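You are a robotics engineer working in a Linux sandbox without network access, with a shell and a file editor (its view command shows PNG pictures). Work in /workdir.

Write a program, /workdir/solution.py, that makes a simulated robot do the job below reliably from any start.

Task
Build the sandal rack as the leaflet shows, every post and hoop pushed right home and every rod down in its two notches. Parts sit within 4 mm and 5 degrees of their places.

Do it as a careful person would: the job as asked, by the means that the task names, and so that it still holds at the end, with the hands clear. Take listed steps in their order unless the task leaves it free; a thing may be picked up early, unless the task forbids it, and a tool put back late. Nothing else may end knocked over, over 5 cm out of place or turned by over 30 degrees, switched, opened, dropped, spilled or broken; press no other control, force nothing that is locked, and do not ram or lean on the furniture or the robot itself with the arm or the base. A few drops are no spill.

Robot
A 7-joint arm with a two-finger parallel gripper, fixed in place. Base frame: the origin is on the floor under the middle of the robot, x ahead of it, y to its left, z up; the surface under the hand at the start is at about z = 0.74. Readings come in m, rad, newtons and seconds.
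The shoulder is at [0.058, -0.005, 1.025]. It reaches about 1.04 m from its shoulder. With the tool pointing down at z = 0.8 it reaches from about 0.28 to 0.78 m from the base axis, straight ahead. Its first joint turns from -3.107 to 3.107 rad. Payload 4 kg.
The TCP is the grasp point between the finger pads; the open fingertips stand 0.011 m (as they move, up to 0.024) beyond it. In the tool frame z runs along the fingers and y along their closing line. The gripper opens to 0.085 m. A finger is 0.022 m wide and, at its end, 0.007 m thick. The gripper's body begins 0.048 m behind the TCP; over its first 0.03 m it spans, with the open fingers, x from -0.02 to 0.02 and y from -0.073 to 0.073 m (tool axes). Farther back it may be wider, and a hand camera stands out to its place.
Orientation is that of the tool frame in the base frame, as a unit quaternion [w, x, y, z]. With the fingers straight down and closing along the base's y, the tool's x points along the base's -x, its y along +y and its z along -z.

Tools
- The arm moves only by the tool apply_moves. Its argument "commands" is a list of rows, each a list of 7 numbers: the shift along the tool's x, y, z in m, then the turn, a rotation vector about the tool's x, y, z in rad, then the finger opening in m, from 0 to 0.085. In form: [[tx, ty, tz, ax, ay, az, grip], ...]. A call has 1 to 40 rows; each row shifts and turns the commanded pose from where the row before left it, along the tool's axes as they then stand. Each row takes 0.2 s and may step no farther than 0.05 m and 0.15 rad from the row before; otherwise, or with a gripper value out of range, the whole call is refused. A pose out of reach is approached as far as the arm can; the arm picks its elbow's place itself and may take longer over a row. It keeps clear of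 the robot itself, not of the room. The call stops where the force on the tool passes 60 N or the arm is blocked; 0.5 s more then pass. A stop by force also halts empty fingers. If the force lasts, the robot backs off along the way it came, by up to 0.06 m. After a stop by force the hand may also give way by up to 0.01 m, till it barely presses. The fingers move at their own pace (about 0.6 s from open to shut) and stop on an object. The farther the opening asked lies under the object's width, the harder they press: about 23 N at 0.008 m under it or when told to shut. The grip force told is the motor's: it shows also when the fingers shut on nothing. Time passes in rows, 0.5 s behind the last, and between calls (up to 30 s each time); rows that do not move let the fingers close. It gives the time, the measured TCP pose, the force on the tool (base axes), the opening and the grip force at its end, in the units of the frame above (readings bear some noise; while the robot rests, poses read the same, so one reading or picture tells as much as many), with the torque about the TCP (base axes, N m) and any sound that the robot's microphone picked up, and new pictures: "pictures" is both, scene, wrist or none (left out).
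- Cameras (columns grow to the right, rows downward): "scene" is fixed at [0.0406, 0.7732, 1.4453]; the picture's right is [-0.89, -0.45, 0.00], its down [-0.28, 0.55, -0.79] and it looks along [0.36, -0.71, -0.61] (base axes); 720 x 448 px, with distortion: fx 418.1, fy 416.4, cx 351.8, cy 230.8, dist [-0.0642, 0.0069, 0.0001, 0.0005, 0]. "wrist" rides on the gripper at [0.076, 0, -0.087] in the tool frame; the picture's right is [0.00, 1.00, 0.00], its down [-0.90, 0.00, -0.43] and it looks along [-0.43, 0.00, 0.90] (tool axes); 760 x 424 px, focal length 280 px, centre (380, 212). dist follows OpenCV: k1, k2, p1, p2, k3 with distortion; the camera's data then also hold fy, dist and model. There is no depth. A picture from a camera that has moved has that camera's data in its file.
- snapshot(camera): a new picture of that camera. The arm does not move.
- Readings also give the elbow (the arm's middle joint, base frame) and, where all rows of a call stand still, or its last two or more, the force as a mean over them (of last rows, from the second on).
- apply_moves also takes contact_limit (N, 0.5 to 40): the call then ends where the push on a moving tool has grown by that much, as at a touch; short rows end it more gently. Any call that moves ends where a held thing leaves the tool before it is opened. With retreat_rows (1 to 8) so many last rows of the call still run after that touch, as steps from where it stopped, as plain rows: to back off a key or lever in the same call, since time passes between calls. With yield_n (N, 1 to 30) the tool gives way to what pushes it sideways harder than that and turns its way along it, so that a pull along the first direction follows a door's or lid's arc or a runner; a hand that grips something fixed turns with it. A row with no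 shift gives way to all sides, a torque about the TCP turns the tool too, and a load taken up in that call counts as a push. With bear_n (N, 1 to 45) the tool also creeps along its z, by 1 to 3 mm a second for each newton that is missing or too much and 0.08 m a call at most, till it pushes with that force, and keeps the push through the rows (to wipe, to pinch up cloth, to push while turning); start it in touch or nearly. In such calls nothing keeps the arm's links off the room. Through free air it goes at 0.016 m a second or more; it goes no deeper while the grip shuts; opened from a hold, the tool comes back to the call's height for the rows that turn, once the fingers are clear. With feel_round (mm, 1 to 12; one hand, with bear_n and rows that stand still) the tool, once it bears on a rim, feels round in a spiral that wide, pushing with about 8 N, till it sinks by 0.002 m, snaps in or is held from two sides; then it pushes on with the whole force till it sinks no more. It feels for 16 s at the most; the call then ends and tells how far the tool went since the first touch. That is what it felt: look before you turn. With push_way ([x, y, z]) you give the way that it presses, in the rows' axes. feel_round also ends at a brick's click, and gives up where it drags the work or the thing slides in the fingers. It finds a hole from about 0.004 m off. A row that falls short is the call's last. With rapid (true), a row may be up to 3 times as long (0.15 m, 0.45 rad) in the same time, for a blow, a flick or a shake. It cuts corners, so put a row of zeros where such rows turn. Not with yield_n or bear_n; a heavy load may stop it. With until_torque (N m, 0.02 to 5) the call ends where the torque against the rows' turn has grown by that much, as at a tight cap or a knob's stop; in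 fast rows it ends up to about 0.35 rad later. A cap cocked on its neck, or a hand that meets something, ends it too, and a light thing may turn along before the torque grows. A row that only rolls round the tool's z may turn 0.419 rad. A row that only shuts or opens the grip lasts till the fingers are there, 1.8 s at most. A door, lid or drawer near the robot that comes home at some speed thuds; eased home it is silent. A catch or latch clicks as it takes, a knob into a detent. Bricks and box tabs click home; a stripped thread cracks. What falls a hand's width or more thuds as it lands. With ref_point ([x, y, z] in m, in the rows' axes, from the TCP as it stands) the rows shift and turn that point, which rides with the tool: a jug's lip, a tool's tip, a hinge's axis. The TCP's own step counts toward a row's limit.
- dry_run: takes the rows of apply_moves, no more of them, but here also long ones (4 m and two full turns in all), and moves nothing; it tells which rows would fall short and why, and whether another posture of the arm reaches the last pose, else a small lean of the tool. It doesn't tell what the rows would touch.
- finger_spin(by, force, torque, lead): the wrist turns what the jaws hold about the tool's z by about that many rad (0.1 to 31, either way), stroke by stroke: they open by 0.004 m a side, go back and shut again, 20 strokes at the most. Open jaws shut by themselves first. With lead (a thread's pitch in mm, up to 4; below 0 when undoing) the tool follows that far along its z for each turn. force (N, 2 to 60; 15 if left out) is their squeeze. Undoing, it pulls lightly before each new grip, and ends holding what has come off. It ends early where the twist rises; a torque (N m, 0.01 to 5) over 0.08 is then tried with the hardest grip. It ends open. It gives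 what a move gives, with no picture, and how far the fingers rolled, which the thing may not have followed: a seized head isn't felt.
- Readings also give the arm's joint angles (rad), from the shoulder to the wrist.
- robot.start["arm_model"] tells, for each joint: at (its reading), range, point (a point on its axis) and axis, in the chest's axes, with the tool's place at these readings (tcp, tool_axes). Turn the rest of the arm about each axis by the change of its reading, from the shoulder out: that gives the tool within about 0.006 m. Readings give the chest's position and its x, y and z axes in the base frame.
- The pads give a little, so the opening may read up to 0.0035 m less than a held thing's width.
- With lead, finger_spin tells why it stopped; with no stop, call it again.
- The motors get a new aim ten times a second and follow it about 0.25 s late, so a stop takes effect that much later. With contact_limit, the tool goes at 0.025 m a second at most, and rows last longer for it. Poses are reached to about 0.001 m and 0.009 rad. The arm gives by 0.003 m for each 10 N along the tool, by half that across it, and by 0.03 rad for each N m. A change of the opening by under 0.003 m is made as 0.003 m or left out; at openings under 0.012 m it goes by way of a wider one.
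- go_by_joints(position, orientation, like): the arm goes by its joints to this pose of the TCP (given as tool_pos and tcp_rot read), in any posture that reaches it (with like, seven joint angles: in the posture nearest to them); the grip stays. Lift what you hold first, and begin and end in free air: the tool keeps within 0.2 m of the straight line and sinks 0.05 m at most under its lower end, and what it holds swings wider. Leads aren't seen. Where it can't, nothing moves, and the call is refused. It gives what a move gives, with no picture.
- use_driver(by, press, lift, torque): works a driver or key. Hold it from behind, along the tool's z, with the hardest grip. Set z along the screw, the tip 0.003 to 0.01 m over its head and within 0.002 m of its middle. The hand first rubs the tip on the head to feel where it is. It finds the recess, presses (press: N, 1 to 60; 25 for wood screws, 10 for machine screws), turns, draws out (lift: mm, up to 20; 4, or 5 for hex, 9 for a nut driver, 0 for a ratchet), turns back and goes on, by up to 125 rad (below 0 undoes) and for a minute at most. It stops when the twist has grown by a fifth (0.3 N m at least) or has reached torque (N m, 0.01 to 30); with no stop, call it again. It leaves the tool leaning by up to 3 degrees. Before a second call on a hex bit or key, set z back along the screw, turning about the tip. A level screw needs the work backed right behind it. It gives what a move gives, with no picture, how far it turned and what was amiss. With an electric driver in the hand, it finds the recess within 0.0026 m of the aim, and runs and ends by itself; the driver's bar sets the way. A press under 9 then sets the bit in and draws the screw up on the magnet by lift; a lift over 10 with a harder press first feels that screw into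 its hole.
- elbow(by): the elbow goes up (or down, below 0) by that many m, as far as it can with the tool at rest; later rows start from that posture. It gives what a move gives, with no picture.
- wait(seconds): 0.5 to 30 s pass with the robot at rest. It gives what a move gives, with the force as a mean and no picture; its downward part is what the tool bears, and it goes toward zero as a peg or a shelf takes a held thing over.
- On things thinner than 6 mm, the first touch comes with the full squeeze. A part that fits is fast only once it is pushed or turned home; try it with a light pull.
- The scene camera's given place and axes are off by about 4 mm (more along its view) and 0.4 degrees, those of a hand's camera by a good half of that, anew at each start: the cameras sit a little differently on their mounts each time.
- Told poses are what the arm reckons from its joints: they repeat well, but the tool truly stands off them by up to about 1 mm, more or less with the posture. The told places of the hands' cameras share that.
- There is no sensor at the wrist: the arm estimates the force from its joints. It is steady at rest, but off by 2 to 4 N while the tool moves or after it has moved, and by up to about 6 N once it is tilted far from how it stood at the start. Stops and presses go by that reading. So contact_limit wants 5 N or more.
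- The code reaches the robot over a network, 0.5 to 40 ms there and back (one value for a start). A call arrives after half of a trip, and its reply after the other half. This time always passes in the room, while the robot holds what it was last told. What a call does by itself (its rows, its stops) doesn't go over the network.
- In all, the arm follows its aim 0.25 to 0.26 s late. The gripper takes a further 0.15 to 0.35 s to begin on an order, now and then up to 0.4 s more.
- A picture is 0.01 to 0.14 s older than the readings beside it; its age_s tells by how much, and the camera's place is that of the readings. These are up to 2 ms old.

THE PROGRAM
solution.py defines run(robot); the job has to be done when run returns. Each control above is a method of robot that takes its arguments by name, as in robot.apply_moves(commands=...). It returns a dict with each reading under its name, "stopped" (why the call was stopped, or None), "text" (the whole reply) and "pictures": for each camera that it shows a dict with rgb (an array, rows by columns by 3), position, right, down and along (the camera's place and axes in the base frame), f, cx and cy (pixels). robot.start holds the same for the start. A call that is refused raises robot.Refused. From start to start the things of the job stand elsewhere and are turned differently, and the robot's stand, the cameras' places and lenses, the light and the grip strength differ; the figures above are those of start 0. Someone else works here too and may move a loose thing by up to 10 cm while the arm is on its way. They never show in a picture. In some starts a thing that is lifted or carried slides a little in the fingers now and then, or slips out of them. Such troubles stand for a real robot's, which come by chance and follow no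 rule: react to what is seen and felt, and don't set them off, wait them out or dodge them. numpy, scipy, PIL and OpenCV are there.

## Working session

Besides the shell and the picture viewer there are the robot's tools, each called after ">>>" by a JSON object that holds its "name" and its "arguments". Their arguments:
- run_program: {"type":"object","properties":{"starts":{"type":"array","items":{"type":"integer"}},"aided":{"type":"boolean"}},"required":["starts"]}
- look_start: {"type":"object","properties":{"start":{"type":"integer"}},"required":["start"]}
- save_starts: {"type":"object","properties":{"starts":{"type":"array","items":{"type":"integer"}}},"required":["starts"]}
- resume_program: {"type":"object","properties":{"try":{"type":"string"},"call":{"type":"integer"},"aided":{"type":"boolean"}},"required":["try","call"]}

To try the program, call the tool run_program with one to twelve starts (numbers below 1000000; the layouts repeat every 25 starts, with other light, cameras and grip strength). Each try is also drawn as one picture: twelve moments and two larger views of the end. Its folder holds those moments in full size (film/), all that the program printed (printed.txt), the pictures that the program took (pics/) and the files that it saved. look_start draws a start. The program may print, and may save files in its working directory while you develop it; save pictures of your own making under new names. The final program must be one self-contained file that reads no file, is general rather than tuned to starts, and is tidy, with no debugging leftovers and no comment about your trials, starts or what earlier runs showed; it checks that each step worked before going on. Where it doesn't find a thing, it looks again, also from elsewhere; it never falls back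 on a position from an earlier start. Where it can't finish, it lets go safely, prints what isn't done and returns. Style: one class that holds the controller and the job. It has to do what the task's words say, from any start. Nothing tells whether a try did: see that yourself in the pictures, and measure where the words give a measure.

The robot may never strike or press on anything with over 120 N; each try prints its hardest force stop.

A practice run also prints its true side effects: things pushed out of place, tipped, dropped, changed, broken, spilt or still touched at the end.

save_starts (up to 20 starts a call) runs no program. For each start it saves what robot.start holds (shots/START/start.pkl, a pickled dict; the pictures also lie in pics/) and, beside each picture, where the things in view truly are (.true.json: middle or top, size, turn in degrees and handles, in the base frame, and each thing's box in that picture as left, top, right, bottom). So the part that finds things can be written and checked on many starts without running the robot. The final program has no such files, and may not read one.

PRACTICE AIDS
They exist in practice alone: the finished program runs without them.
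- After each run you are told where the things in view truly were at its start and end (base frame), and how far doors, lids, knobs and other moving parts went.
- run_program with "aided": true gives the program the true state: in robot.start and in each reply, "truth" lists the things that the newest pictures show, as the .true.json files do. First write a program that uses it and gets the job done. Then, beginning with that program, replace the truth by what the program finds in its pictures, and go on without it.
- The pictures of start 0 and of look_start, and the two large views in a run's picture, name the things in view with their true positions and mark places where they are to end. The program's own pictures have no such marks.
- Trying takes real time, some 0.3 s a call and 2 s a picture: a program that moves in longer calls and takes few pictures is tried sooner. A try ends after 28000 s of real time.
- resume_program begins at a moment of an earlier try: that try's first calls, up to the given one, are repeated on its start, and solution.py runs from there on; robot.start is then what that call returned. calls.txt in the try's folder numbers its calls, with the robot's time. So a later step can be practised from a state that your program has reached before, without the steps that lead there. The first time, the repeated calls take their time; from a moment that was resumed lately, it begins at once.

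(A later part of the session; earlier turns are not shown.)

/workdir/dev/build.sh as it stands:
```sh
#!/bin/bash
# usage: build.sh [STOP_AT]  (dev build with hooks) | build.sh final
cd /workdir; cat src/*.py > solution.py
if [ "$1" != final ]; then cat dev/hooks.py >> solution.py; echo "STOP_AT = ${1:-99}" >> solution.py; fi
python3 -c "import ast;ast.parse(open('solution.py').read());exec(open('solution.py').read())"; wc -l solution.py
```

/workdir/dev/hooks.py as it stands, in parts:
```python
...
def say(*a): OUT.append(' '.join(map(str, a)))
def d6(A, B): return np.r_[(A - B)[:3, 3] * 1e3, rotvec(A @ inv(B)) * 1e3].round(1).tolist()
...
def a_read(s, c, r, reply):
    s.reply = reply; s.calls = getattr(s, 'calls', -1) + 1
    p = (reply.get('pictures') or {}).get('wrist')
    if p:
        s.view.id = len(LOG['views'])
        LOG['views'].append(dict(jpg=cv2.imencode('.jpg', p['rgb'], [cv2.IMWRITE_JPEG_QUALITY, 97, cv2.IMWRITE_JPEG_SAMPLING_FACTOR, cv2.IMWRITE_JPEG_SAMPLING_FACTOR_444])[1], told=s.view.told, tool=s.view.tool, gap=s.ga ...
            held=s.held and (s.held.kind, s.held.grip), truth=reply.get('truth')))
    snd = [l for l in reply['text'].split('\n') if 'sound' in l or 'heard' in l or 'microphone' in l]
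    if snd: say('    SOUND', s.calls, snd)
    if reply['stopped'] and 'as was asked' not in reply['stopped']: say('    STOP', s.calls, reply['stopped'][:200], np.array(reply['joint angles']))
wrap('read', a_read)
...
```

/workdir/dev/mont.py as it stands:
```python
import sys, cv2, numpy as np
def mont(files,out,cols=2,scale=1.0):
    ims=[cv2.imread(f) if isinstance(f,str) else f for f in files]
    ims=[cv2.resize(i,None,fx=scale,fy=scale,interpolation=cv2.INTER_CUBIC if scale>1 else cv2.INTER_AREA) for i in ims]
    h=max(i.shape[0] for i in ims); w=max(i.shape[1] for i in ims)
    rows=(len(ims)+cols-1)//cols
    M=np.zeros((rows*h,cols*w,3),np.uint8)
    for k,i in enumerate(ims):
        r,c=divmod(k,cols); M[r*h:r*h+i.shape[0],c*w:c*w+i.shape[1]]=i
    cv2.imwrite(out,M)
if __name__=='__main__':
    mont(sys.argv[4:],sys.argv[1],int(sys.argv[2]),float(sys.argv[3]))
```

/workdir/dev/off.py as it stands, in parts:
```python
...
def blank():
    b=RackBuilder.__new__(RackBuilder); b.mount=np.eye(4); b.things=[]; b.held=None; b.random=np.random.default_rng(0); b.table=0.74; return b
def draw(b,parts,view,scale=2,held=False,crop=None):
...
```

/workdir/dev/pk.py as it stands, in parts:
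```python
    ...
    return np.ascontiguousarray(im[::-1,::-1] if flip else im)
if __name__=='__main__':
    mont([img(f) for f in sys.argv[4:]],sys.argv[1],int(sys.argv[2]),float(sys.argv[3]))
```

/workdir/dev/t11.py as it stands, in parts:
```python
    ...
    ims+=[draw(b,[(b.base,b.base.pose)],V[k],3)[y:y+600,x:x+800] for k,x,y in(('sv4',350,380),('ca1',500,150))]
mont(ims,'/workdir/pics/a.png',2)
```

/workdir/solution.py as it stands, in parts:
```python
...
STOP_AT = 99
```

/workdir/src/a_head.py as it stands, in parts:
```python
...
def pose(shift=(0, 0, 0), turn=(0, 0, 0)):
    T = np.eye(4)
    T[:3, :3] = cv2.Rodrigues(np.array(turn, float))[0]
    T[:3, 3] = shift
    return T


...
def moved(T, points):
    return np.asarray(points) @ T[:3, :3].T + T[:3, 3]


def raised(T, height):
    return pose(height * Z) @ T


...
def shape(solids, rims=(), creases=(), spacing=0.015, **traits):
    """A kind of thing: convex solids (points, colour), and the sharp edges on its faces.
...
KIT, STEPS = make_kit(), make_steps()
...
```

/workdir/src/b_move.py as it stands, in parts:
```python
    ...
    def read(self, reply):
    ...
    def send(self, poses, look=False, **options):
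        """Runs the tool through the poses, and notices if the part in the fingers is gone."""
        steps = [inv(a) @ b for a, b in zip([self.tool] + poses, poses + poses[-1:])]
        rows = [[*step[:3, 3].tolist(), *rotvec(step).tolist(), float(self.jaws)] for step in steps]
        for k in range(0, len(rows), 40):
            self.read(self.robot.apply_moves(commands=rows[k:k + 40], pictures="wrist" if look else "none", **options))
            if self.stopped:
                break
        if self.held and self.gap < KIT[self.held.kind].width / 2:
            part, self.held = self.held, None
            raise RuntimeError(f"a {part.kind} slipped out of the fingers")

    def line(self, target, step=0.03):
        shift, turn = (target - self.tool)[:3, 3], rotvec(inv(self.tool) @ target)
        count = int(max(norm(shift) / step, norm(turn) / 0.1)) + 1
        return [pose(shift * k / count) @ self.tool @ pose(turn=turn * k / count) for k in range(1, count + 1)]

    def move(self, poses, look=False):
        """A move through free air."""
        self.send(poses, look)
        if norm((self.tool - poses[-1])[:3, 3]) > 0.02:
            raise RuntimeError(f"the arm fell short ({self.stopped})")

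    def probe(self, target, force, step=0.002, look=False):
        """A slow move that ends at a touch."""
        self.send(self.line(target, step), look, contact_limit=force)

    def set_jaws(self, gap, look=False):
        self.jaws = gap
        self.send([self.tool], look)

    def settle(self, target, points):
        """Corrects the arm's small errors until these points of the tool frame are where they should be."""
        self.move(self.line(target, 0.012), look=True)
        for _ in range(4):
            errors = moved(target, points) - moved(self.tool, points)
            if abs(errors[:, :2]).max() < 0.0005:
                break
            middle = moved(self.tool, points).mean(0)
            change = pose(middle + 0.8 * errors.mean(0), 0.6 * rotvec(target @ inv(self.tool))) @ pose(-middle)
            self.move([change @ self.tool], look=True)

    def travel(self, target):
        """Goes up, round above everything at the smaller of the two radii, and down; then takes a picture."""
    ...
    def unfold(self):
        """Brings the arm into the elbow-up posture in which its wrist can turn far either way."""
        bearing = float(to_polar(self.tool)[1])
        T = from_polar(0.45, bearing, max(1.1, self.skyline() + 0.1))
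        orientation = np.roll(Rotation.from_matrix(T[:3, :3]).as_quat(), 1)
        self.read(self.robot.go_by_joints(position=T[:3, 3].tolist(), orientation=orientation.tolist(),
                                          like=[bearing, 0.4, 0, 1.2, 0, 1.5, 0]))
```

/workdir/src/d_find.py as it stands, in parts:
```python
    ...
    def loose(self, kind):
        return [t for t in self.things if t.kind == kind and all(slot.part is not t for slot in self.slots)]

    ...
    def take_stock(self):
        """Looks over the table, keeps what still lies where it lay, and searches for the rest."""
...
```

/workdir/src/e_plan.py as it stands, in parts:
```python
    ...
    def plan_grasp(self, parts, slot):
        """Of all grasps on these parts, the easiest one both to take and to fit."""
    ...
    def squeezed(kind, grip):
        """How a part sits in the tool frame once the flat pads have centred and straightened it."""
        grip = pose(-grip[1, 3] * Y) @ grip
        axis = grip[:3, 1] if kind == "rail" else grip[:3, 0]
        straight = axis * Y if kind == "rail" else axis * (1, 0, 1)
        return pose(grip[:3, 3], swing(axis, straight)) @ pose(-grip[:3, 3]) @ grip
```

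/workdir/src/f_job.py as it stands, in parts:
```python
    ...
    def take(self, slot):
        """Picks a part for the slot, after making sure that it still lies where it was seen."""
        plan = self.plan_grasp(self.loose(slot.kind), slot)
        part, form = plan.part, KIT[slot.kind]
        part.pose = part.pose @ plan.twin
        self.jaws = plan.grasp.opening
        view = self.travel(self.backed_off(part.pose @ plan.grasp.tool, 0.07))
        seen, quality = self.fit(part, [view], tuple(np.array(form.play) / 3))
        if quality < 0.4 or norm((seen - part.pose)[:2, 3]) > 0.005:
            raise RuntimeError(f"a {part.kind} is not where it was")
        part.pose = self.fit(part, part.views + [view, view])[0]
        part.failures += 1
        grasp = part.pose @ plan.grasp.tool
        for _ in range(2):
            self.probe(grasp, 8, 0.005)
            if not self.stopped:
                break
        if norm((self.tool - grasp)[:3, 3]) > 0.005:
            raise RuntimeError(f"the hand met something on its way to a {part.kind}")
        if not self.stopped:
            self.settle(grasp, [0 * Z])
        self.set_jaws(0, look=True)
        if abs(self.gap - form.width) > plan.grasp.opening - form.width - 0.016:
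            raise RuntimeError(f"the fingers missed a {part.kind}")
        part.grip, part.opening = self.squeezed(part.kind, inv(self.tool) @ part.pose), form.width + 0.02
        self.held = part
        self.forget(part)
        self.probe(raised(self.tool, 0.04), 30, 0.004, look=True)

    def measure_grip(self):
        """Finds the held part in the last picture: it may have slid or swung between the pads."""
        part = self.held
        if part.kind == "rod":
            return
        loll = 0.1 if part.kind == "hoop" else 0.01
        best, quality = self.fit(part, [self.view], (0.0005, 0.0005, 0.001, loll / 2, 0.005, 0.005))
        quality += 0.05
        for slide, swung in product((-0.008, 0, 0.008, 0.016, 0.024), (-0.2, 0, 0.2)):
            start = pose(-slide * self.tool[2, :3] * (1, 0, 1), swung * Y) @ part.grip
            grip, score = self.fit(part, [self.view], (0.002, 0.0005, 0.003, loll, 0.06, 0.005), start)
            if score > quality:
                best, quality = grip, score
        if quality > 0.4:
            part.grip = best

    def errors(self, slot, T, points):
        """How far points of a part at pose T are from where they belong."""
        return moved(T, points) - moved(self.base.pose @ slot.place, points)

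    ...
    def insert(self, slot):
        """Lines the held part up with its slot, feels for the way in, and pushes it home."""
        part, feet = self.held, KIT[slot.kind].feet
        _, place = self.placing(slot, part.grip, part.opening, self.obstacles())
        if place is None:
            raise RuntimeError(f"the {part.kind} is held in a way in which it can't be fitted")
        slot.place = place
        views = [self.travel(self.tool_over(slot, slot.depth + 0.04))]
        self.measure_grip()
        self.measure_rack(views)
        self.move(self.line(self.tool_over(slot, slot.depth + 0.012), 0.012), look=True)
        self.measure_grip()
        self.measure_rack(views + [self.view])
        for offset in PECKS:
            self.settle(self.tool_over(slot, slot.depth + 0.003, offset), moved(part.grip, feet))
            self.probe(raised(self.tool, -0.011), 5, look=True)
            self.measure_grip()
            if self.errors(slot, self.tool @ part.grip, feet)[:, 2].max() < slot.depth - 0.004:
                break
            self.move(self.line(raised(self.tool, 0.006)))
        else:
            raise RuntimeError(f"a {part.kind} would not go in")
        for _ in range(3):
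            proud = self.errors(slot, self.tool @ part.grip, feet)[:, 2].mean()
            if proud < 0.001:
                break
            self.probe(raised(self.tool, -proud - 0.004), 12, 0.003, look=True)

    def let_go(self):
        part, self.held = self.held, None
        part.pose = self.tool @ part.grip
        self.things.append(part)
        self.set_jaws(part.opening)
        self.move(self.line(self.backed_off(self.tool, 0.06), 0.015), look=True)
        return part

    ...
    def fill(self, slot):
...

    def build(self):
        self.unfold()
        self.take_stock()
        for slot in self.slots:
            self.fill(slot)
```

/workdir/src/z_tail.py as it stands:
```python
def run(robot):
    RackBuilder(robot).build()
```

```bash
cd /workdir; grep -v "^    fit\|^  File\|~~" runs/010_start3/trace.txt | cut -c1-190 | awk 'NR<32 || /SLOT 4/{p=1} NR>=32 && !/SLOT 4/ && !q {p=0} /SLOT 4/{q=1} p' | head -100; tail -18 runs/010_start3/trace.txt | head -0
```

```text
  mount True [-1.5, 0.4, 2.1, 4.4, -0.6, 0.7] [ 537.2 -109.6  740.3]
  mount True [-1.5, 0.4, 2.1, 4.3, -0.6, 0.7] [ 537.2 -109.6  740.3]
  find eight posts 1 [[410, -469, 740, 0.91]] views 1
  find post 8 [[437, -394, 806, 0.94], [383, -394, 806, 0.93], [383, -444, 806, 0.92], [437, -494, 806, 0.91], [437, -444, 806, 0.91], [383, -544, 806, 0.88], [437, -544, 806, 0.87], [383, -
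  find hoop 2 [[685, 351, 817, 0.91], [734, 352, 817, 0.84]] views 1
  find rail 4 [[677, -535, 763, 0.96], [617, -361, 762, 0.95], [635, -429, 762, 0.94], [512, -607, 762, 0.9]] views 1
  find rod 6 [[503, 341, 757, 0.81], [389, 307, 757, 0.79], [458, 341, 756, 0.78], [326, 323, 747, 0.78], [546, 341, 757, 0.75], [593, 302, 757, 0.74]] views 1
SLOT 0 post call 17 view 15 t 52.0
    plan [ 383.  -394.3  806.3] g 0 cost 0.0 tilt 0 [-0.   0.9 -0.1]
    probe 19 8 left [0.1 0.6 0.4] z 852.3 F [0.5, -1.1, 2.0]  gap 0.0363
    settle 3 [[0.1, 0.3, 0.8]]
    probe 24 30 left [-0.5 -0.2 -0.5] z 892.1 F [-0.3, -0.4, -1.6]  gap 0.0159
    grip v 21 [-0.0, -0.1, 0.9, -2.2, 22.0, -0.2] feet [[1.3, -0.0, 0.9]] None
    grip v 22 [0.0, 0.0, 0.0, -0.2, 0.7, 0.1] feet [[0.1, 0.0, 0.0]] None
    settle 2 [[0.1, -0.2, 0.4]]
    probe 29 5 left [ 0.3 -0.3 -0.2] z 871.4 F [0.6, -1.1, 0.5]  gap 0.0159
    grip v 25 [-0.1, -0.0, 0.0, -0.0, -0.6, 0.0] feet [[-0.1, -0.0, 0.0]] None
    probe 30 12 left [0.3 0.  2.3] z 851.5 F [-0.2, -0.6, 4.4]  gap 0.0159
  inspect [0.3 0.5]
    TRUE rack base [0.537, -0.11, 0.755] -83.0 0 [0.74, 0.771]
    TRUE short post [0.641, -0.259, 0.805] -61.0 0 [0.745, 0.865]
SLOT 1 post call 33 view 29 t 111.0
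    plan [ 437.2 -394.4  806. ] g 0 cost 0.1 tilt 0 [-0.   1.   0.8]
    probe 35 8 left [0.9 0.5 0.4] z 852.5 F [-0.3, -1.0, 0.5]  gap 0.0363
    settle 2 [[0.0, 0.4, 0.3]]
    probe 39 30 left [0.2 0.3 0.1] z 892.8 F [-0.9, -1.6, -0.9]  gap 0.0159
    grip v 34 [0.2, -0.1, 0.2, -3.8, 5.1, -0.0] feet [[0.5, 0.2, 0.2]] None
    grip v 35 [-0.1, 0.0, 0.3, -1.7, 3.1, -0.0] feet [[0.1, 0.1, 0.3]] None
    settle 4 [[-0.2, -0.3, 0.3]]
    probe 46 5 left [0.4 0.1 0.1] z 870.8 F [0.5, -1.2, 1.3]  gap 0.0159
    grip v 40 [-0.3, -0.0, 0.3, 1.8, -0.1, -0.0] feet [[-0.4, -0.1, 0.3]] None
SLOT 4 rail call 81 view 71 t 226.2
    plan [ 617.1 -361.   762.2] g 0 cost 0.1 tilt 0 [-0.   1.2 -0.7]
    probe 83 8 left [ 0.2  0.1 -0.2] z 780.7 F [0.1, -0.2, 1.1]  gap 0.0462
    settle 4 [[0.0, 0.3, -0.2]]
    probe 89 30 left [ 0.1  0.7 -0.5] z 820.7 F [-0.2, -0.4, -1.7]  gap 0.0259
    grip v 78 [-0.4, -0.2, 0.5, 6.5, -5.1, 3.1] feet [[-0.5, -0.6, 0.0], [-0.5, -0.1, 0.9]] None
    grip v 79 [-0.1, -0.2, 0.2, 0.8, -3.0, 1.2] feet [[-0.2, -0.3, -0.1], [-0.2, -0.1, 0.4]] None
    settle 1 [[0.4, -0.4, 0.2], [0.4, -0.3, 0.2]]
    probe 93 5 left [ 0.3 -0.2 -0.4] z 898.7 F [-0.4, 0.0, -0.2]  gap 0.0259
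    grip v 81 [-0.0, -0.0, 0.1, 1.1, -1.3, -0.4] feet [[-0.1, -0.0, -0.0], [-0.1, -0.1, 0.2]] None
    probe 94 12 left [-0.1 -0.7  3.4] z 886.5 F [0.4, 0.3, 5.0]  gap 0.0259
  inspect [ 0.6 -0.3]
    TRUE rack base [0.536, -0.111, 0.755] -83.0 0 [0.74, 0.771]
    TRUE side rail [0.556, -0.269, 0.867] -83.0 0 [0.845, 0.889]
SLOT 5 rail call 97 view 85 t 264.2
    plan [ 635.1 -429.5  762.3] g 0.2 cost 0.5 tilt 12 [ 0.2  1.  -0.9]
    probe 99 8 left [-0.3  1.  -0.6] z 782.1 F [0.8, -0.3, 0.0]  gap 0.0459
    settle 3 [[-0.4, -0.2, -0.3]]
    probe 104 30 left [ 0.4 -0.4  1. ] z 823.8 F [0.1, -0.3, -2.3]  gap 0.0259
    grip v 91 [-0.9, -0.3, 2.6, -1.4, -0.5, 1.5] feet [[-0.9, -0.4, 2.5], [-0.9, -0.1, 2.6]] None
    grip v 92 [-0.0, 0.0, 0.1, -0.3, -0.6, -0.1] feet [[-0.0, 0.1, 0.0], [-0.1, 0.0, 0.1]] None
    settle 3 [[-0.4, 0.3, 0.0], [-0.4, 0.5, -0.0]]
    probe 110 5 left [ 0.2 -0.3 -0.6] z 902.1 F [2.4, -0.2, 0.6]  gap 0.0259
    grip v 96 [0.0, -0.1, -0.0, -0.7, 0.2, -0.9] feet [[0.0, -0.1, -0.0], [0.0, -0.2, -0.0]] None
    probe 111 12 left [1.1 0.1 3.8] z 890.4 F [-0.8, -1.2, 6.3]  gap 0.0259
  inspect [0.2 0.1]
    TRUE rack base [0.536, -0.111, 0.755] -83.0 0 [0.74, 0.771]
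    TRUE side rail [0.517, 0.048, 0.867] -83.0 0 [0.845, 0.889]
SLOT 6 rod call 114 view 100 t 305.0
    plan [388.7 306.6 756.6] g 0 cost 0.1 tilt 0 [-0.   0.6 -0.8]
    probe 118 8 left [0.  0.3 0.1] z 770.8 F [0.5, -1.2, 1.2]  gap 0.0318
    settle 5 [[0.3, -1.0, -0.6]]
    STOP 125 stopped in row 6: the held thing left the tool; the commanded pose is now the measured one [ 0.6  0.7 -0.2  1.8  0.3  0.7  0.6]
Traceback (most recent call last):
RuntimeError: a rod slipped out of the fingers
```

```bash
cd /workdir; cat > dev/lg.py <<'E'
"""usage: lg.py RUN item... ; item = vN (view) | fN (fit overlay, last view; fN.k = k-th view) | gN (grip overlay at view N). opts: s=scale c=cols crop=WxH"""
from off import *
def load(run): return pickle.load(open(glob.glob(f'/workdir/runs/{run}*/log.pkl')[0] if not run.count('_') else f'/workdir/runs/{run}/log.pkl','rb'))
def view(L,i,held=None):
    d=L['views'][i]; im=cv2.GaussianBlur(cv2.imdecode(d['jpg'],1).astype(np.float32),(0,0),0.7)
    if held is None and d['held']: held=Record(kind=d['held'][0],grip=d['held'][1])
    return Record(told=d['told'],tool=d['tool'],image=im,level=float(np.median(im)),f=d['f'],centre=d['centre'],size=np.array(im.shape[1::-1]),gap=d['gap'],held=held,id=i)
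def state(L,n):
    F=L['fits'][n]; b=blank(); b.mount=F['mount']; b.table=F['table']; b.things=[Record(kind=k,pose=T) for k,T,own in F['things'] if not own]
    part=Record(kind=F['kind'],pose=F['result'][0]); return b,part,[view(L,i) for i in F['views']],F
def gstate(L,n):
    E=[e for e in L['events'] if e['view']==n][0]; b=blank(); b.mount=E['mount']; b.things=[Record(kind=k,pose=T) for k,T in E['things']]
    b.held=Record(kind=E['kind'],grip=E['before']); b.view=view(L,n,b.held); b.tool=b.view.tool; return b,E
if __name__=='__main__':
    L=load(sys.argv[1]); o=dict(a.split('=') for a in sys.argv[2:] if '=' in a); s=float(o.get('s',1)); crop=tuple(map(int,o['crop'].split('x'))) if 'crop' in o else None; ims=[]
    for a in sys.argv[2:]:
        if '=' in a: continue
        if '_' in a: L=load(a); continue
        if a[0]=='v': im=cv2.resize(cv2.imdecode(L['views'][int(a[1:])]['jpg'],1)[:,:,::-1].copy(),None,fx=s,fy=s)
        if a[0]=='f':
            n,k=(a[1:]+'.-1').split('.')[:2]; b,p,V,F=state(L,int(n)); im=draw(b,[(p,p.pose)]+[(Record(kind=kk),p.pose@T) for kk,T in F['riders']],V[int(k)],s,crop=crop)
        if a[0]=='g': b,E=gstate(L,int(a[1:])); im=draw(b,[(b.held,E['after'])],b.view,s,held=True,crop=crop)
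        im=im.copy(); cv2.putText(im,a,(5,20),0,0.7,(255,0,255),2); ims.append(im)
    mont(ims,'/workdir/pics/a.png',int(o.get('c',2)))
E
cd dev; python3 lg.py 010 v104 v105 v106 v107 v108 s=0.7 c=3
```

```text
(no output)
```

View /workdir/pics/a.png

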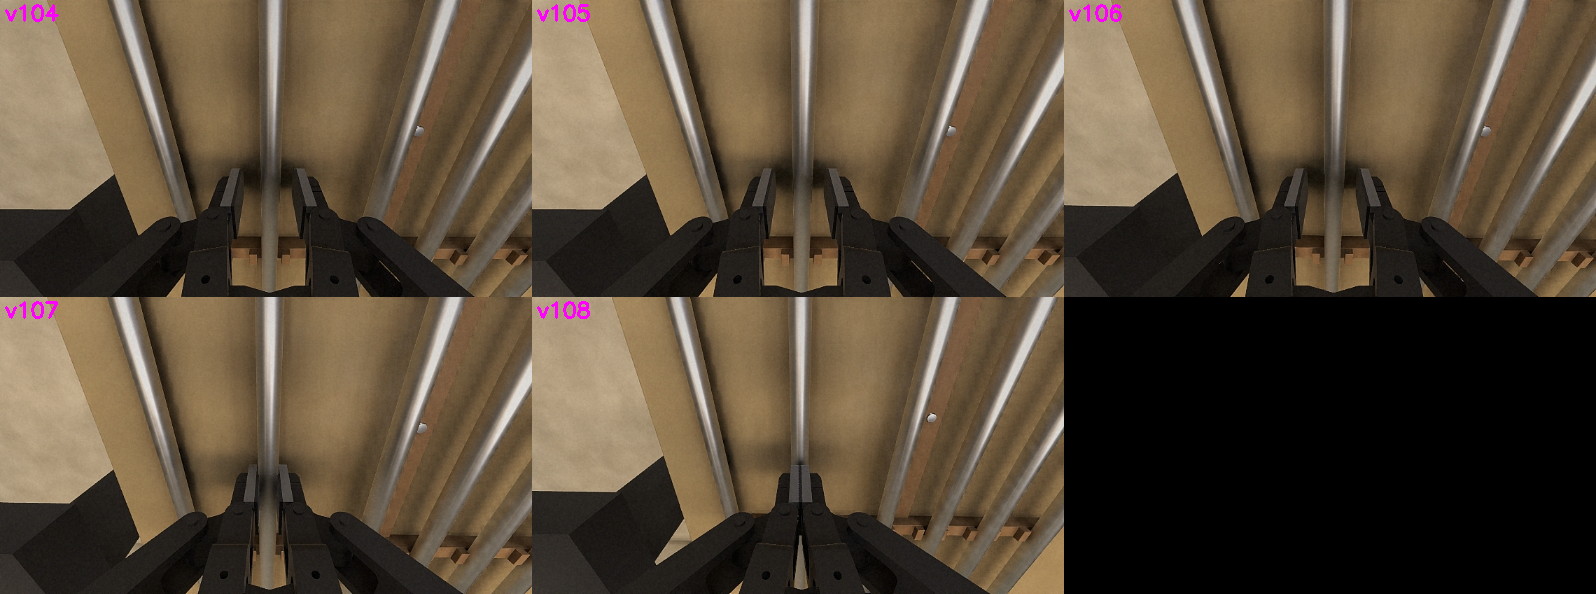

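```bash
cd /workdir; python3 - <<'E'
p='/workdir/src/f_job.py'; s=open(p).read()
s=s.replace("""        if not self.stopped:
            self.settle(grasp, [0 * Z])
""","""        if self.stopped:
            self.move([raised(self.tool, 0.003)])
""")
s=s.replace("""        for _ in range(3):
            proud = self.errors(slot, self.tool @ part.grip, feet)[:, 2].mean()
            if proud < 0.001:
                break
            self.probe(raised(self.tool, -proud - 0.004), 12, 0.003, look=True)
""","""        proud = self.errors(slot, self.tool @ part.grip, feet)[:, 2].mean()
        self.probe(raised(self.tool, -proud - 0.007), 5 if part.kind == "rod" else 12, 0.003, look=True)
""")
s=s.replace("""        plan = self.plan_grasp(self.loose(slot.kind), slot)
""","""        parts = self.loose(slot.kind)
        in_the_way = [p for p in parts if (abs((inv(self.base.pose) @ p.pose)[:2, 3]) < (0.19, 0.115)).all()]
        plan = self.plan_grasp(in_the_way or parts, slot)
""")
s=s.replace("""        part.grip, part.opening = self.squeezed(part.kind, inv(self.tool) @ part.pose), form.width + 0.02
""","""        part.grip = self.squeezed(part.kind, inv(self.tool) @ part.pose)
""").replace("part.opening","KIT[part.kind].width + 0.02")
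s=s.replace("""            raise RuntimeError(f"the fingers missed""","""            self.set_jaws(plan.grasp.opening)
            raise RuntimeError(f"the fingers missed""")
s=s.replace("""        if quality > 0.4:
            part.grip = best
""","""        if quality > 0.4:
            part.grip = best
        return quality
""")
a=s.index("    def build(self)")
s=s[:a]+'''    def put_back(self):
        """Sets the held part down where it came from."""
        self.travel(raised(self.held.pose @ inv(self.held.grip), 0.06))
        self.measure_grip()
        target = self.held.pose @ inv(self.held.grip)
        self.settle(raised(target, 0.03), moved(self.held.grip, KIT[self.held.kind].feet))
        self.probe(raised(self.tool, -0.033), 6, 0.003)
        self.let_go()

    def build(self):
        """Fills slot after slot. After a setback, and at the end, it looks at everything anew."""
        setbacks, known = 0, False
        self.unfold()
        while setbacks < 6:
            try:
                if self.held and setbacks > 1:
                    self.put_back()
                if not known:
                    self.take_stock()
                slot = next((slot for slot in self.slots if not slot.part), None)
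                if not slot:
                    return
                self.fill(slot)
                setbacks, known = 0, not all(slot.part for slot in self.slots)
            except (RuntimeError, self.robot.Refused) as trouble:
                print(f"Setback: {trouble}.")
                setbacks, known = setbacks + 1, False
'''
open(p,'w').write(s)
p='/workdir/src/b_move.py'; s=open(p).read()
s=s.replace("self.move(self.line(target, 0.012), look=True)\n        for _ in range(4):","self.move(self.line(target, 0.012))\n        for _ in range(4):").replace("< 0.0005:","< 0.0006:").replace("self.move([change @ self.tool], look=True)","self.move([change @ self.tool])")
open(p,'w').write(s)
p='/workdir/dev/hooks.py'; s=open(p).read()
s=s.replace("def d6(","_print = print\ndef print(*a): say('PRINT', *a); _print(*a)\ndef d6(")
s=s.replace("reply['stopped'][:200], np.array(reply['joint angles']))","reply['stopped'][:200], np.array(reply['joint angles']), reply['tool_pos'], reply['wrist_force'], reply['finger_gap'])")
open(p,'w').write(s)
E
dev/build.sh
```

```text
1010 solution.py
```

>>> {"name": "run_program", "arguments": {"starts": [3,0,10,23], "aided": true}}

```text
start 3: the program ran to its end; ended at 863 s after 300 calls; force stops 0; side effects: none; picture: runs/011_start3/film.png
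truly, at the start (base frame, m): rack base middle [0.537, -0.11, 0.755], turned -83.0 degrees; short post middle [0.383, -0.395, 0.806], turned -90.0 degrees; short post middle [0.383, -0.445, 0.806], turned -90.0 degrees; short post middle [0.383, -0.495, 0.806], turned -90.0 degrees; short post middle [0.383, -0.545, 0.806], turned -90.0 degrees; side rail middle [0.617, -0.362, 0.762], turned -84.0 degrees; side rail middle [0.635, -0.43, 0.762], turned -86.0 degrees; shelf rod middle [0.327, 0.322, 0.749], turned -87.0 degrees; shelf rod middle [0.39, 0.306, 0.758], turned -90.0 degrees; shelf rod middle [0.458, 0.34, 0.758], turned -90.0 degrees; short post middle [0.437, -0.395, 0.806], turned -90.0 degrees; short post middle [0.437, -0.445, 0.806], turned -90.0 degrees; short post middle [0.437, -0.495, 0.806], turned -90.0 degrees; short post middle [0.437, -0.545, 0.806], turned -90.0 degrees; side rail middle [0.677, -0.536, 0.762], turned 75.0 degrees; side rail middle [0.512, -0.607, 0.762], turned 161.0 degrees
truly, at the end (base frame, m): rack base middle [0.536, -0.11, 0.755], turned -83.0 degrees; short post middle [0.64, -0.258, 0.805], turned -61.0 degrees; short post middle [0.431, 0.038, 0.805], turned -16.0 degrees; short post middle [0.64, -0.258, 0.929], turned -60.0 degrees; short post middle [0.6, 0.06, 0.929], turned -60.0 degrees; side rail middle [0.556, -0.269, 0.867], turned -83.0 degrees; side rail middle [0.516, 0.049, 0.867], turned -83.0 degrees; shelf rod middle [0.487, -0.116, 1.008], turned 97.0 degrees; shelf rod middle [0.585, -0.102, 0.884], turned 97.0 degrees; shelf rod middle [0.486, -0.115, 0.884], turned 97.0 degrees; short post middle [0.471, -0.279, 0.805], turned -37.0 degrees; short post middle [0.6, 0.06, 0.805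], turned -38.0 degrees; short post middle [0.471, -0.28, 0.929], turned -38.0 degrees; short post middle [0.431, 0.039, 0.929], turned -37.0 degrees; side rail middle [0.516, 0.049, 0.991], turned 97.0 degrees; side rail middle [0.555, -0.269, 0.991], turned -83.0 degrees
filled 20 calls 300 views 210 real 731 cpu 80 po0.2/0.2 po0.1/-0.1 po0.0/-0.0 po0.1/-0.5 ra0.5/-0.1 ra0.3/-0.1 ro1.7/-0.6 ro0.7/-0.7 ro1.0/-0.7 po0.1/-0.3 po0.2/-0.7 po0.2/-0.0 po0.2/-0.3 ra0.4/-0.3 ra0.3/-0.5 ro1.6/1.6 ro1.4/-1.4 ro1.1/-1.5 ho0.5/-0.3 ho0.5/-0.5

start 0: the program ran to its end; ended at 766 s after 256 calls; force stops 0; side effects: none; picture: runs/011_start0/film.png
truly, at the start (base frame, m): rack base middle [0.52, -0.15, 0.755], turned -83.0 degrees; short post middle [0.333, -0.445, 0.806], turned -90.0 degrees; short post middle [0.333, -0.495, 0.806], turned -90.0 degrees; short post middle [0.333, -0.545, 0.806], turned -90.0 degrees; short post middle [0.333, -0.595, 0.806], turned -90.0 degrees; side rail middle [0.33, -0.255, 0.762], turned 4.0 degrees; side rail middle [0.647, -0.448, 0.762], turned 104.0 degrees; shelf rod middle [0.318, 0.29, 0.758], turned -90.0 degrees; shelf rod middle [0.363, 0.29, 0.758], turned -90.0 degrees; shelf rod middle [0.408, 0.29, 0.758], turned -90.0 degrees; short post middle [0.387, -0.445, 0.806], turned -90.0 degrees; short post middle [0.387, -0.495, 0.806], turned -90.0 degrees; short post middle [0.387, -0.545, 0.806], turned -90.0 degrees; short post middle [0.387, -0.595, 0.806], turned -90.0 degrees; side rail middle [0.542, -0.538, 0.762], turned -101.0 degrees; side rail middle [0.553, -0.669, 0.762], turned 127.0 degrees
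truly, at the end (base frame, m): rack base middle [0.52, -0.15, 0.755], turned -83.0 degrees; short post middle [0.416, -0.002, 0.805], turned -16.0 degrees; short post middle [0.624, -0.298, 0.929], turned -83.0 degrees; short post middle [0.585, 0.019, 0.929], turned -60.0 degrees; side rail middle [0.539, -0.309, 0.867], turned 97.0 degrees; side rail middle [0.539, -0.309, 0.991], turned 97.0 degrees; shelf rod middle [0.52, -0.15, 0.884], turned 97.0 degrees; shelf rod middle [0.57, -0.143, 0.884], turned 97.0 degrees; shelf rod middle [0.471, -0.156, 0.884], turned 97.0 degrees; short post middle [0.585, 0.019, 0.805], turned -61.0 degrees; short post middle [0.624, -0.299, 0.805], turned -83.0 degrees; side rail middle [0.501, 0.009, 0.867], turned -83.0 degrees; side rail middle [0.637, -0.701, 0.762], turned 126.0 degrees; shelf rod middle [0.453, 0.29, 0.758], turned -90.0 degrees; shelf rod middle [0.496, 0.29, 0.758], turned -90.0 degrees; shelf rod middle [0.576, 0.27, 0.749], turned -89.0 degrees
Setback: a rod slipped out of the fingers.
Setback: a rail is not where it was.
Setback: no rail lies where it can be taken.
Setback: no rail lies where it can be taken.
Setback: no rail lies where it can be taken.
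Setback: no rail lies where it can be taken.
Setback: no rail lies where it can be taken.
filled 14 calls 256 views 194 real 629 cpu 85 po0.4/-0.4 po0.2/-0.2 po0.1/-0.2 po0.2/-0.2 ra0.6/0.4 ra0.3/-0.2 ro0.9/-1.6 ro0.6/-1.3 ro0.7/-1.2 po0.5/-0.1 po0.3/-0.2 po0.4/0.2 po0.3/0.5 ra0.4/-0.3

start 10: the program ran to its end; ended at 912 s after 323 calls; force stops 0; side effects: none; picture: runs/011_start10/film.png
truly, at the start (base frame, m): rack base middle [0.49, -0.077, 0.755], turned -101.0 degrees; short post middle [0.383, -0.395, 0.806], turned -90.0 degrees; short post middle [0.383, -0.445, 0.806], turned -90.0 degrees; short post middle [0.383, -0.495, 0.806], turned -90.0 degrees; short post middle [0.383, -0.545, 0.806], turned -90.0 degrees; side rail middle [0.591, -0.317, 0.762], turned -92.0 degrees; side rail middle [0.591, -0.388, 0.762], turned -91.0 degrees; shelf rod middle [0.369, 0.34, 0.758], turned -90.0 degrees; shelf rod middle [0.414, 0.34, 0.758], turned -90.0 degrees; shelf rod middle [0.459, 0.34, 0.758], turned -90.0 degrees; short post middle [0.437, -0.395, 0.806], turned -90.0 degrees; short post middle [0.437, -0.445, 0.806], turned -90.0 degrees; short post middle [0.437, -0.495, 0.806], turned -90.0 degrees; short post middle [0.437, -0.545, 0.806], turned -90.0 degrees; side rail middle [0.625, -0.467, 0.762], turned -85.0 degrees; side rail middle [0.553, -0.602, 0.762], turned -139.0 degrees
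truly, at the end (base frame, m): rack base middle [0.489, -0.077, 0.755], turned -101.0 degrees; short post middle [0.542, -0.251, 0.805], turned -78.0 degrees; short post middle [0.436, 0.096, 0.805], turned -11.0 degrees; short post middle [0.375, -0.219, 0.929], turned -56.0 degrees; side rail middle [0.519, 0.08, 0.867], turned -101.0 degrees; side rail middle [0.458, -0.235, 0.867], turned -101.0 degrees; shelf rod middle [0.489, -0.078, 0.884], turned -101.0 degrees; shelf rod middle [0.538, -0.088, 1.008], turned -101.0 degrees; shelf rod middle [0.44, -0.069, 0.884], turned -101.0 degrees; short post middle [0.375, -0.218, 0.805], turned -34.0 degrees; short post middle [0.603, 0.064, 0.805], turned -34.0 degrees; short post middle [0.542, -0.251, 0.929], turned -79.0 degrees; short post middle [0.436, 0.096, 0.929], turned -33.0 degrees; side rail middle [0.458, -0.235, 0.991], turned -101.0 degrees; side rail middle [0.519, 0.08, 0.991], turned -101.0 degrees; shelf rod middle [0.44, -0.069, 1.008], turned -101.0 degrees
Setback: a rod sits 5 mm aside and 0 mm high.
filled 20 calls 323 views 221 real 769 cpu 84 po0.1/-0.5 po0.2/-0.7 po0.2/-0.9 po0.0/-0.4 ra0.5/-0.3 ra0.3/-0.4 ro2.0/-0.8 ro2.1/-0.4 ro1.6/-0.7 po0.4/-0.3 po0.0/-0.5 po0.4/-0.5 po0.1/-0.5 ra0.4/-0.2 ra0.2/-0.3 ro1.2/-0.9 ro1.3/0.3 ro4.6/0.5 ro1.2/-2.4 ho0.7/-0.6 ho1.5/0.4

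start 23: the program ran to its end; ended at 818 s after 259 calls; force stops 0; side effects: none; picture: runs/011_start23/film.png
truly, at the start (base frame, m): rack base middle [0.447, -0.04, 0.755], turned -177.0 degrees; short post middle [0.333, -0.445, 0.806], turned -90.0 degrees; short post middle [0.333, -0.495, 0.806], turned -90.0 degrees; side rail middle [0.546, -0.379, 0.762], turned 88.0 degrees; side rail middle [0.551, -0.585, 0.762], turned 74.0 degrees; shelf rod middle [0.318, 0.29, 0.758], turned -90.0 degrees; shelf rod middle [0.363, 0.29, 0.758], turned -90.0 degrees; shelf rod middle [0.408, 0.29, 0.758], turned -90.0 degrees; short post middle [0.387, -0.445, 0.806], turned -90.0 degrees; short post middle [0.387, -0.495, 0.806], turned -90.0 degrees; short post middle [0.387, -0.545, 0.806], turned -90.0 degrees; short post middle [0.387, -0.595, 0.806], turned -90.0 degrees; side rail middle [0.664, -0.714, 0.762], turned -117.0 degrees; shelf rod middle [0.453, 0.29, 0.758], turned -90.0 degrees; shelf rod middle [0.496, 0.29, 0.758], turned -90.0 degrees; shelf rod middle [0.543, 0.29, 0.758], turned -90.0 degrees
truly, at the end (base frame, m): rack base middle [0.43, -0.036, 0.755], turned -175.0 degrees; short post middle [0.581, 0.064, 0.805], turned -17.0 degrees; side rail middle [0.271, -0.05, 0.867], turned 5.0 degrees; side rail middle [0.589, -0.021, 0.867], turned 5.0 degrees; shelf rod middle [0.318, 0.29, 0.758], turned -90.0 degrees; shelf rod middle [0.363, 0.29, 0.758], turned -90.0 degrees; shelf rod middle [0.428, -0.036, 0.884], turned -175.0 degrees; short post middle [0.162, 0.055, 0.054], turned -145.0 degrees; short post middle [0.263, 0.035, 0.805], turned 5.0 degrees; short post middle [0.597, -0.106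, 0.805], turned -62.0 degrees; short post middle [0.387, -0.595, 0.806], turned -90.0 degrees; side rail middle [0.664, -0.714, 0.762], turned -117.0 degrees; shelf rod middle [0.453, 0.29, 0.758], turned -90.0 degrees; shelf rod middle [0.424, 0.014, 0.884], turned -175.0 degrees; shelf rod middle [0.436, -0.085, 0.884], turned -175.0 degrees; end hoop middle [0.635, 0.3, 0.786], turned 0.0 degrees
Setback: a post sits 11 mm aside and 1 mm high.
Setback: a post sits 5 mm aside and -1 mm high.
Setback: a rod is not where it was.
Setback: a rod sits 7 mm aside and 1 mm high.
Setback: a post is not where it was.
Setback: a post is not where it was.
Setback: no post lies where it can be taken.
Setback: no post lies where it can be taken.
Setback: no post lies where it can be taken.
Setback: no post lies where it can be taken.
filled 9 calls 259 views 198 real 822 cpu 138 po0.4/0.9 po11.3/0.8 po5.2/-0.8 po0.1/-0.2 po0.1/0.5 po0.5/0.8 ra0.7/-0.1 ra0.8/0.3 ro7.3/0.5 ro2.1/0.6 ro2.7/-0.8 ro1.2/-0.2
```

View /workdir/runs/011_start3/film.png

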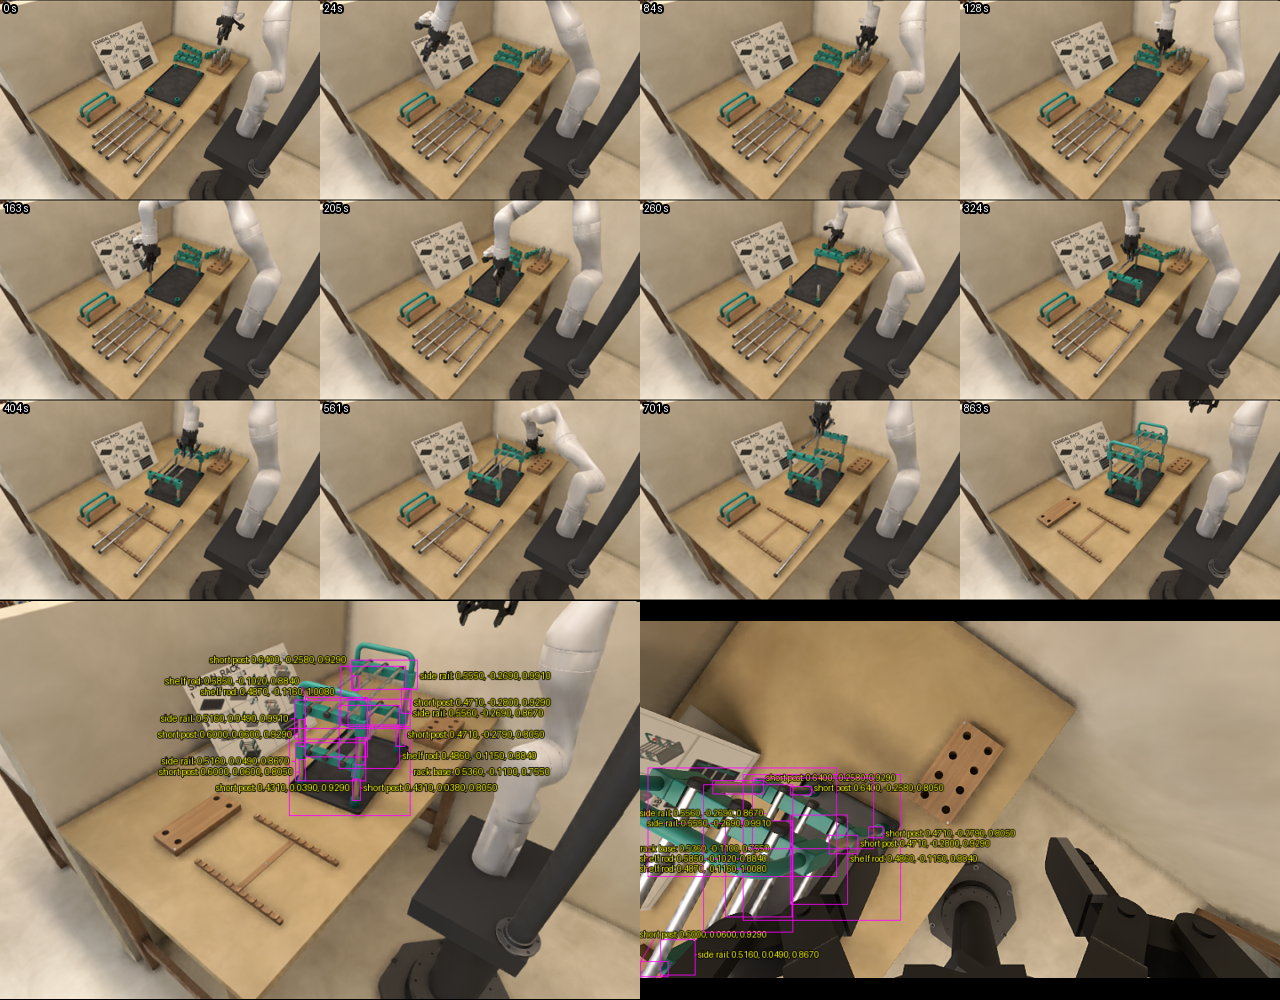

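```bash
cd /workdir
grep -v "TRUE rack" runs/011_start23/trace.txt | cut -c1-170 | awk '/SLOT 1 /{p=1} /SLOT 2 /{p=0} p' | head -64
```

```text
SLOT 1 post call 25 view 22 t 108.0
    plan [ 387.6 -443.7  806. ] g 0 cost 0.0 tilt 0 [-0.   1.   0.6]
    fit 15 post [22] [0.3, 0.0, -0.4, 2.4, -0.1, -0.0] 0.96
    fit 16 post [8, 22, 22] [0.4, 0.1, -0.3, 5.6, -1.4, -0.0] 0.9
    probe 27 8 left [ 0.9 -0.3  0.2] z 852.0 F [0.3, -0.3, 1.3]  gap 0.0363
    probe 29 30 left [-0.5  0.3 -0.7] z 891.6 F [0.1, 0.0, -1.6]  gap 0.0161
    grip v 25 [1.2, -1.2, 0.4, -2.9, 20.5, -0.1] feet [[2.4, -1.0, 0.4]] 0.79
    fit 17 base [25] [-0.1, 0.4, 0.0, 0.0, 0.0, 0.7] 0.92
    grip v 26 [-0.2, 0.3, 27.8, -3.6, -117.0, 0.3] feet [[-7.2, 0.5, 27.6]] 0.78
    fit 18 base [25, 26] [-0.1, 0.1, 0.0, 0.0, 0.0, 0.3] 0.94
    settle 5 [[-0.2, -0.6, 0.1]]
    probe 37 5 left [ 0.  -0.6 -0.2] z 897.6 F [-0.1, -1.2, 0.1]  gap 0.0161
    grip v 27 [-0.2, -0.2, 7.7, 4.6, 11.6, 0.2] feet [[0.5, -0.5, 7.8]] 0.81
    probe 38 12 left [ 0.2  0.3 -0.2] z 880.1 F [0.0, -1.4, 0.0]  gap 0.0161
    fit 19 base [29, 30] [-0.0, -0.5, 0.0, 0.0, 0.0, -2.4] 0.88
    fit 20 post [29, 30] [-8.0, -0.2, 0.9, -4.4, -54.6, 0.0] 0.59
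  inspect [11.3  0.8]
    TRUE short post [0.275, 0.036, 0.823] 5.0 8 [0.762, 0.883]
PRINT Setback: a post sits 11 mm aside and 1 mm high.
    fit 21 base [36, 37, 38] [-0.0, 0.4, 0.0, 0.0, 0.0, 0.8] 0.92
    fit 22 hoop [36, 37, 38] [-0.6, -0.1, 0.3, -2.0, 18.3, 0.2] 0.9
    fit 23 hoop [36, 37, 38] [-0.4, -0.0, 0.5, -0.3, -18.0, -0.5] 0.77
    fit 24 rail [36, 37, 38] [-0.4, 0.1, 1.3, 0.6, 1.4, -0.9] 0.85
    fit 25 rail [36, 37, 38] [-0.1, 0.5, 0.3, -2.6, 1.4, -4.3] 0.91
    fit 26 rail [36, 37, 38] [0.0, -0.1, -0.3, 0.4, 2.2, -1.4] 0.81
    fit 27 rail [36, 37, 38] [0.1, -0.2, -0.5, 1.9, 0.2, 1.4] 0.88
    fit 28 rod [36, 37, 38] [0.1, -0.5, 1.3, -5.1, -0.0, 2.0] 0.68
    fit 29 rod [36, 37, 38] [0.0, -0.5, 0.4, -0.3, -0.0, -0.4] 0.71
    fit 30 rod [36, 37, 38] [0.3, -0.3, 0.0, 3.0, 0.0, 2.8] 0.66
    fit 31 rod [36, 37, 38] [-0.1, -0.1, 0.0, -1.9, 0.0, 2.0] 0.66
    fit 32 rod [36, 37, 38] [-0.6, -0.4, 0.2, 1.5, 0.1, 6.1] 0.69
    fit 33 rod [36, 37, 38] [-0.1, -0.1, 0.2, -0.2, 0.0, 0.9] 0.66
    fit 34 post [36, 37, 38] [1.2, 0.5, 0.7, 2.4, -19.7, 0.0] 0.89
    fit 35 post [36, 37, 38] [0.0, -0.4, 0.3, -7.6, -5.7, -0.1] 0.81
    fit 36 post [36, 37, 38] [1.1, 0.0, -0.1, 7.7, -21.2, -0.2] 0.83
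    fit 37 post [36, 37, 38] [0.2, -0.7, 0.6, -8.7, 6.5, 0.1] 0.82
    fit 38 post [36, 37, 38] [-1.0, -0.1, -0.6, 5.7, 13.7, 0.1] 0.75
    fit 39 post [36, 37, 38] [1.3, 0.3, 0.9, -0.0, -4.1, 0.1] 0.78
    fit 40 post [36, 37, 38] [0.0, 0.0, 0.0, 0.0, -0.0, -0.0] 0.0
  find post 1 [[511, -379, 747, 0.97]] views 31
SLOT 1 post call 49 view 39 t 169.4
    plan [ 333.3 -494.8  806.3] g 0 cost 0.0 tilt 1 [-0.   1.  -0.3]
    fit 41 post [39] [0.4, 0.1, -0.5, 7.0, -6.2, 0.1] 0.88
    fit 42 post [38, 39, 39] [0.3, 0.8, -1.0, 17.9, -9.7, 0.1] 0.87
    probe 51 8 left [ 0.3 -0.   0.5] z 852.0 F [-0.4, -2.7, 0.5]  gap 0.0356
    probe 53 30 left [0.5 0.1 0.2] z 892.0 F [0.2, -1.5, -0.3]  gap 0.0161
    grip v 42 [1.9, -1.0, 7.2, 10.0, -30.1, -1.0] feet [[0.1, -1.6, 7.1]] 0.83
    fit 43 base [42] [-2.5, 0.2, 0.0, 0.0, 0.0, 3.1] 0.92
    grip v 43 [2.7, -0.2, -11.4, -7.5, 58.5, -0.1] feet [[6.2, 0.3, -11.4]] 0.84
    fit 44 base [42, 43] [-1.3, -2.8, 0.0, 0.0, 0.0, -16.8] 0.58
    settle 3 [[-0.5, -0.4, -0.2]]
    probe 59 5 left [ 0.7  0.  10.8] z 876.2 F [0.6, -1.5, 0.7] stop gap 0.0161
    grip v 44 [-0.7, 0.0, 9.4, -1.7, -32.7, 0.0] feet [[-2.6, 0.1, 9.4]] 0.83
    probe 60 12 left [-0.5  0.8 26.2] z 876.1 F [-0.3, -0.8, 3.0] stop gap 0.0161
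    fit 45 base [46, 47] [-13.7, 5.5, 0.0, 0.0, 0.0, 46.4] 0.8
    fit 46 post [46, 47] [-5.5, 0.3, -0.7, 2.3, 5.7, 0.0] 0.54
  inspect [ 5.2 -0.8]
    TRUE short post [0.248, 0.034, 0.823] 16.0 15 [0.762, 0.883]
PRINT Setback: a post sits 5 mm aside and -1 mm high.
    fit 47 base [54, 55, 56] [0.2, 0.7, 0.0, 0.0, 0.0, 2.2] 0.9
    fit 48 hoop [54, 55, 56] [0.5, -0.0, -0.5, -1.9, -13.0, 3.2] 0.83
    fit 49 hoop [54, 55, 56] [0.6, 0.8, -0.6, -8.7, -14.9, 1.3] 0.75
    fit 50 rail [54, 55, 56] [0.9, -0.5, 0.9, -4.8, -2.0, -5.6] 0.96
    fit 51 rail [54, 55, 56] [0.4, -0.3, 0.3, 0.5, -2.3, 1.7] 0.85
```

```bash
cd /workdir/dev; python3 lg.py 011_start23 g25 g26 g27 g42 g43 g44 s=2 c=6 crop=270x620; cp ../pics/a.png ../pics/b.png;  python3 lg.py 011_start23 v23 v24 v28 f20.0 f20 v41 s=0.7 c=3; python3 - <<'E'
from lg import *
L=load('011_start23')
for i in (23,24,25,26,27,28,40,41,42,43,44):
    d=L['views'][i]
    for t in d['truth']:
        if t['name']=='short post' and norm(np.array(t['centre'])-d['tool'][:3,3])<0.1 and norm((np.array(t['centre'])-d['tool'][:3,3])[:2])<0.04: print(i,moved(inv(d['tool']),t['centre'])*1e3,t['tilt'],t['foot_top_z'],'tooltilt',np.degrees(np.arccos(-d['tool'][2,2])).round(1),d['gap'],[e['after'][:3,3]*1e3 for e in L['events'] if e['view']==i])
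E
```

```text
23 [ 1.33 -0.07 46.3 ] 1 [0.746, 0.866] tooltilt 0.4 0.0161 []
24 [ 1.62  0.51 46.59] 0 [0.785, 0.906] tooltilt 0.4 0.0161 []
25 [ 0.41  0.41 46.13] 1 [0.81, 0.93] tooltilt 0.2 0.0161 [array([ 1.04, -1.19, 47.09])]
26 [ 0.61 -0.28 45.95] 1 [0.784, 0.904] tooltilt 1.3 0.0161 [array([ 0.83, -0.93, 74.92])]
27 [ 0.95  0.05 45.9 ] 6 [0.791, 0.912] tooltilt 5.4 0.0161 [array([ 0.62, -1.13, 82.63])]
28 [ 0.77  0.36 45.41] 6 [0.774, 0.895] tooltilt 5.4 0.0161 []
40 [-0.06  0.29 45.83] 0 [0.746, 0.866] tooltilt 0.2 0.0161 []
41 [ 0.3   0.19 45.05] 0 [0.787, 0.907] tooltilt 0.3 0.0161 []
42 [ 0.61  0.49 45.72] 1 [0.811, 0.932] tooltilt 0.1 0.0161 [array([ 1.49, -1.04, 53.68])]
42 [-16.49  -0.44  95.68] 16 [0.761, 0.882] tooltilt 0.1 0.0161 [array([ 1.49, -1.04, 53.68])]
43 [ 1.16 -0.12 45.15] 4 [0.791, 0.912] tooltilt 1.8 0.0161 [array([ 4.16, -1.22, 42.29])]
43 [-19.64  -2.51  74.52] 17 [0.762, 0.882] tooltilt 1.8 0.0161 [array([ 4.16, -1.22, 42.29])]
44 [ 0.62 -0.14 45.21] 1 [0.771, 0.891] tooltilt 1.8 0.0161 [array([ 3.48, -1.18, 51.68])]
44 [-28.17   0.8   54.11] 15 [0.762, 0.883] tooltilt 1.8 0.0161 [array([ 3.48, -1.18, 51.68])]
```

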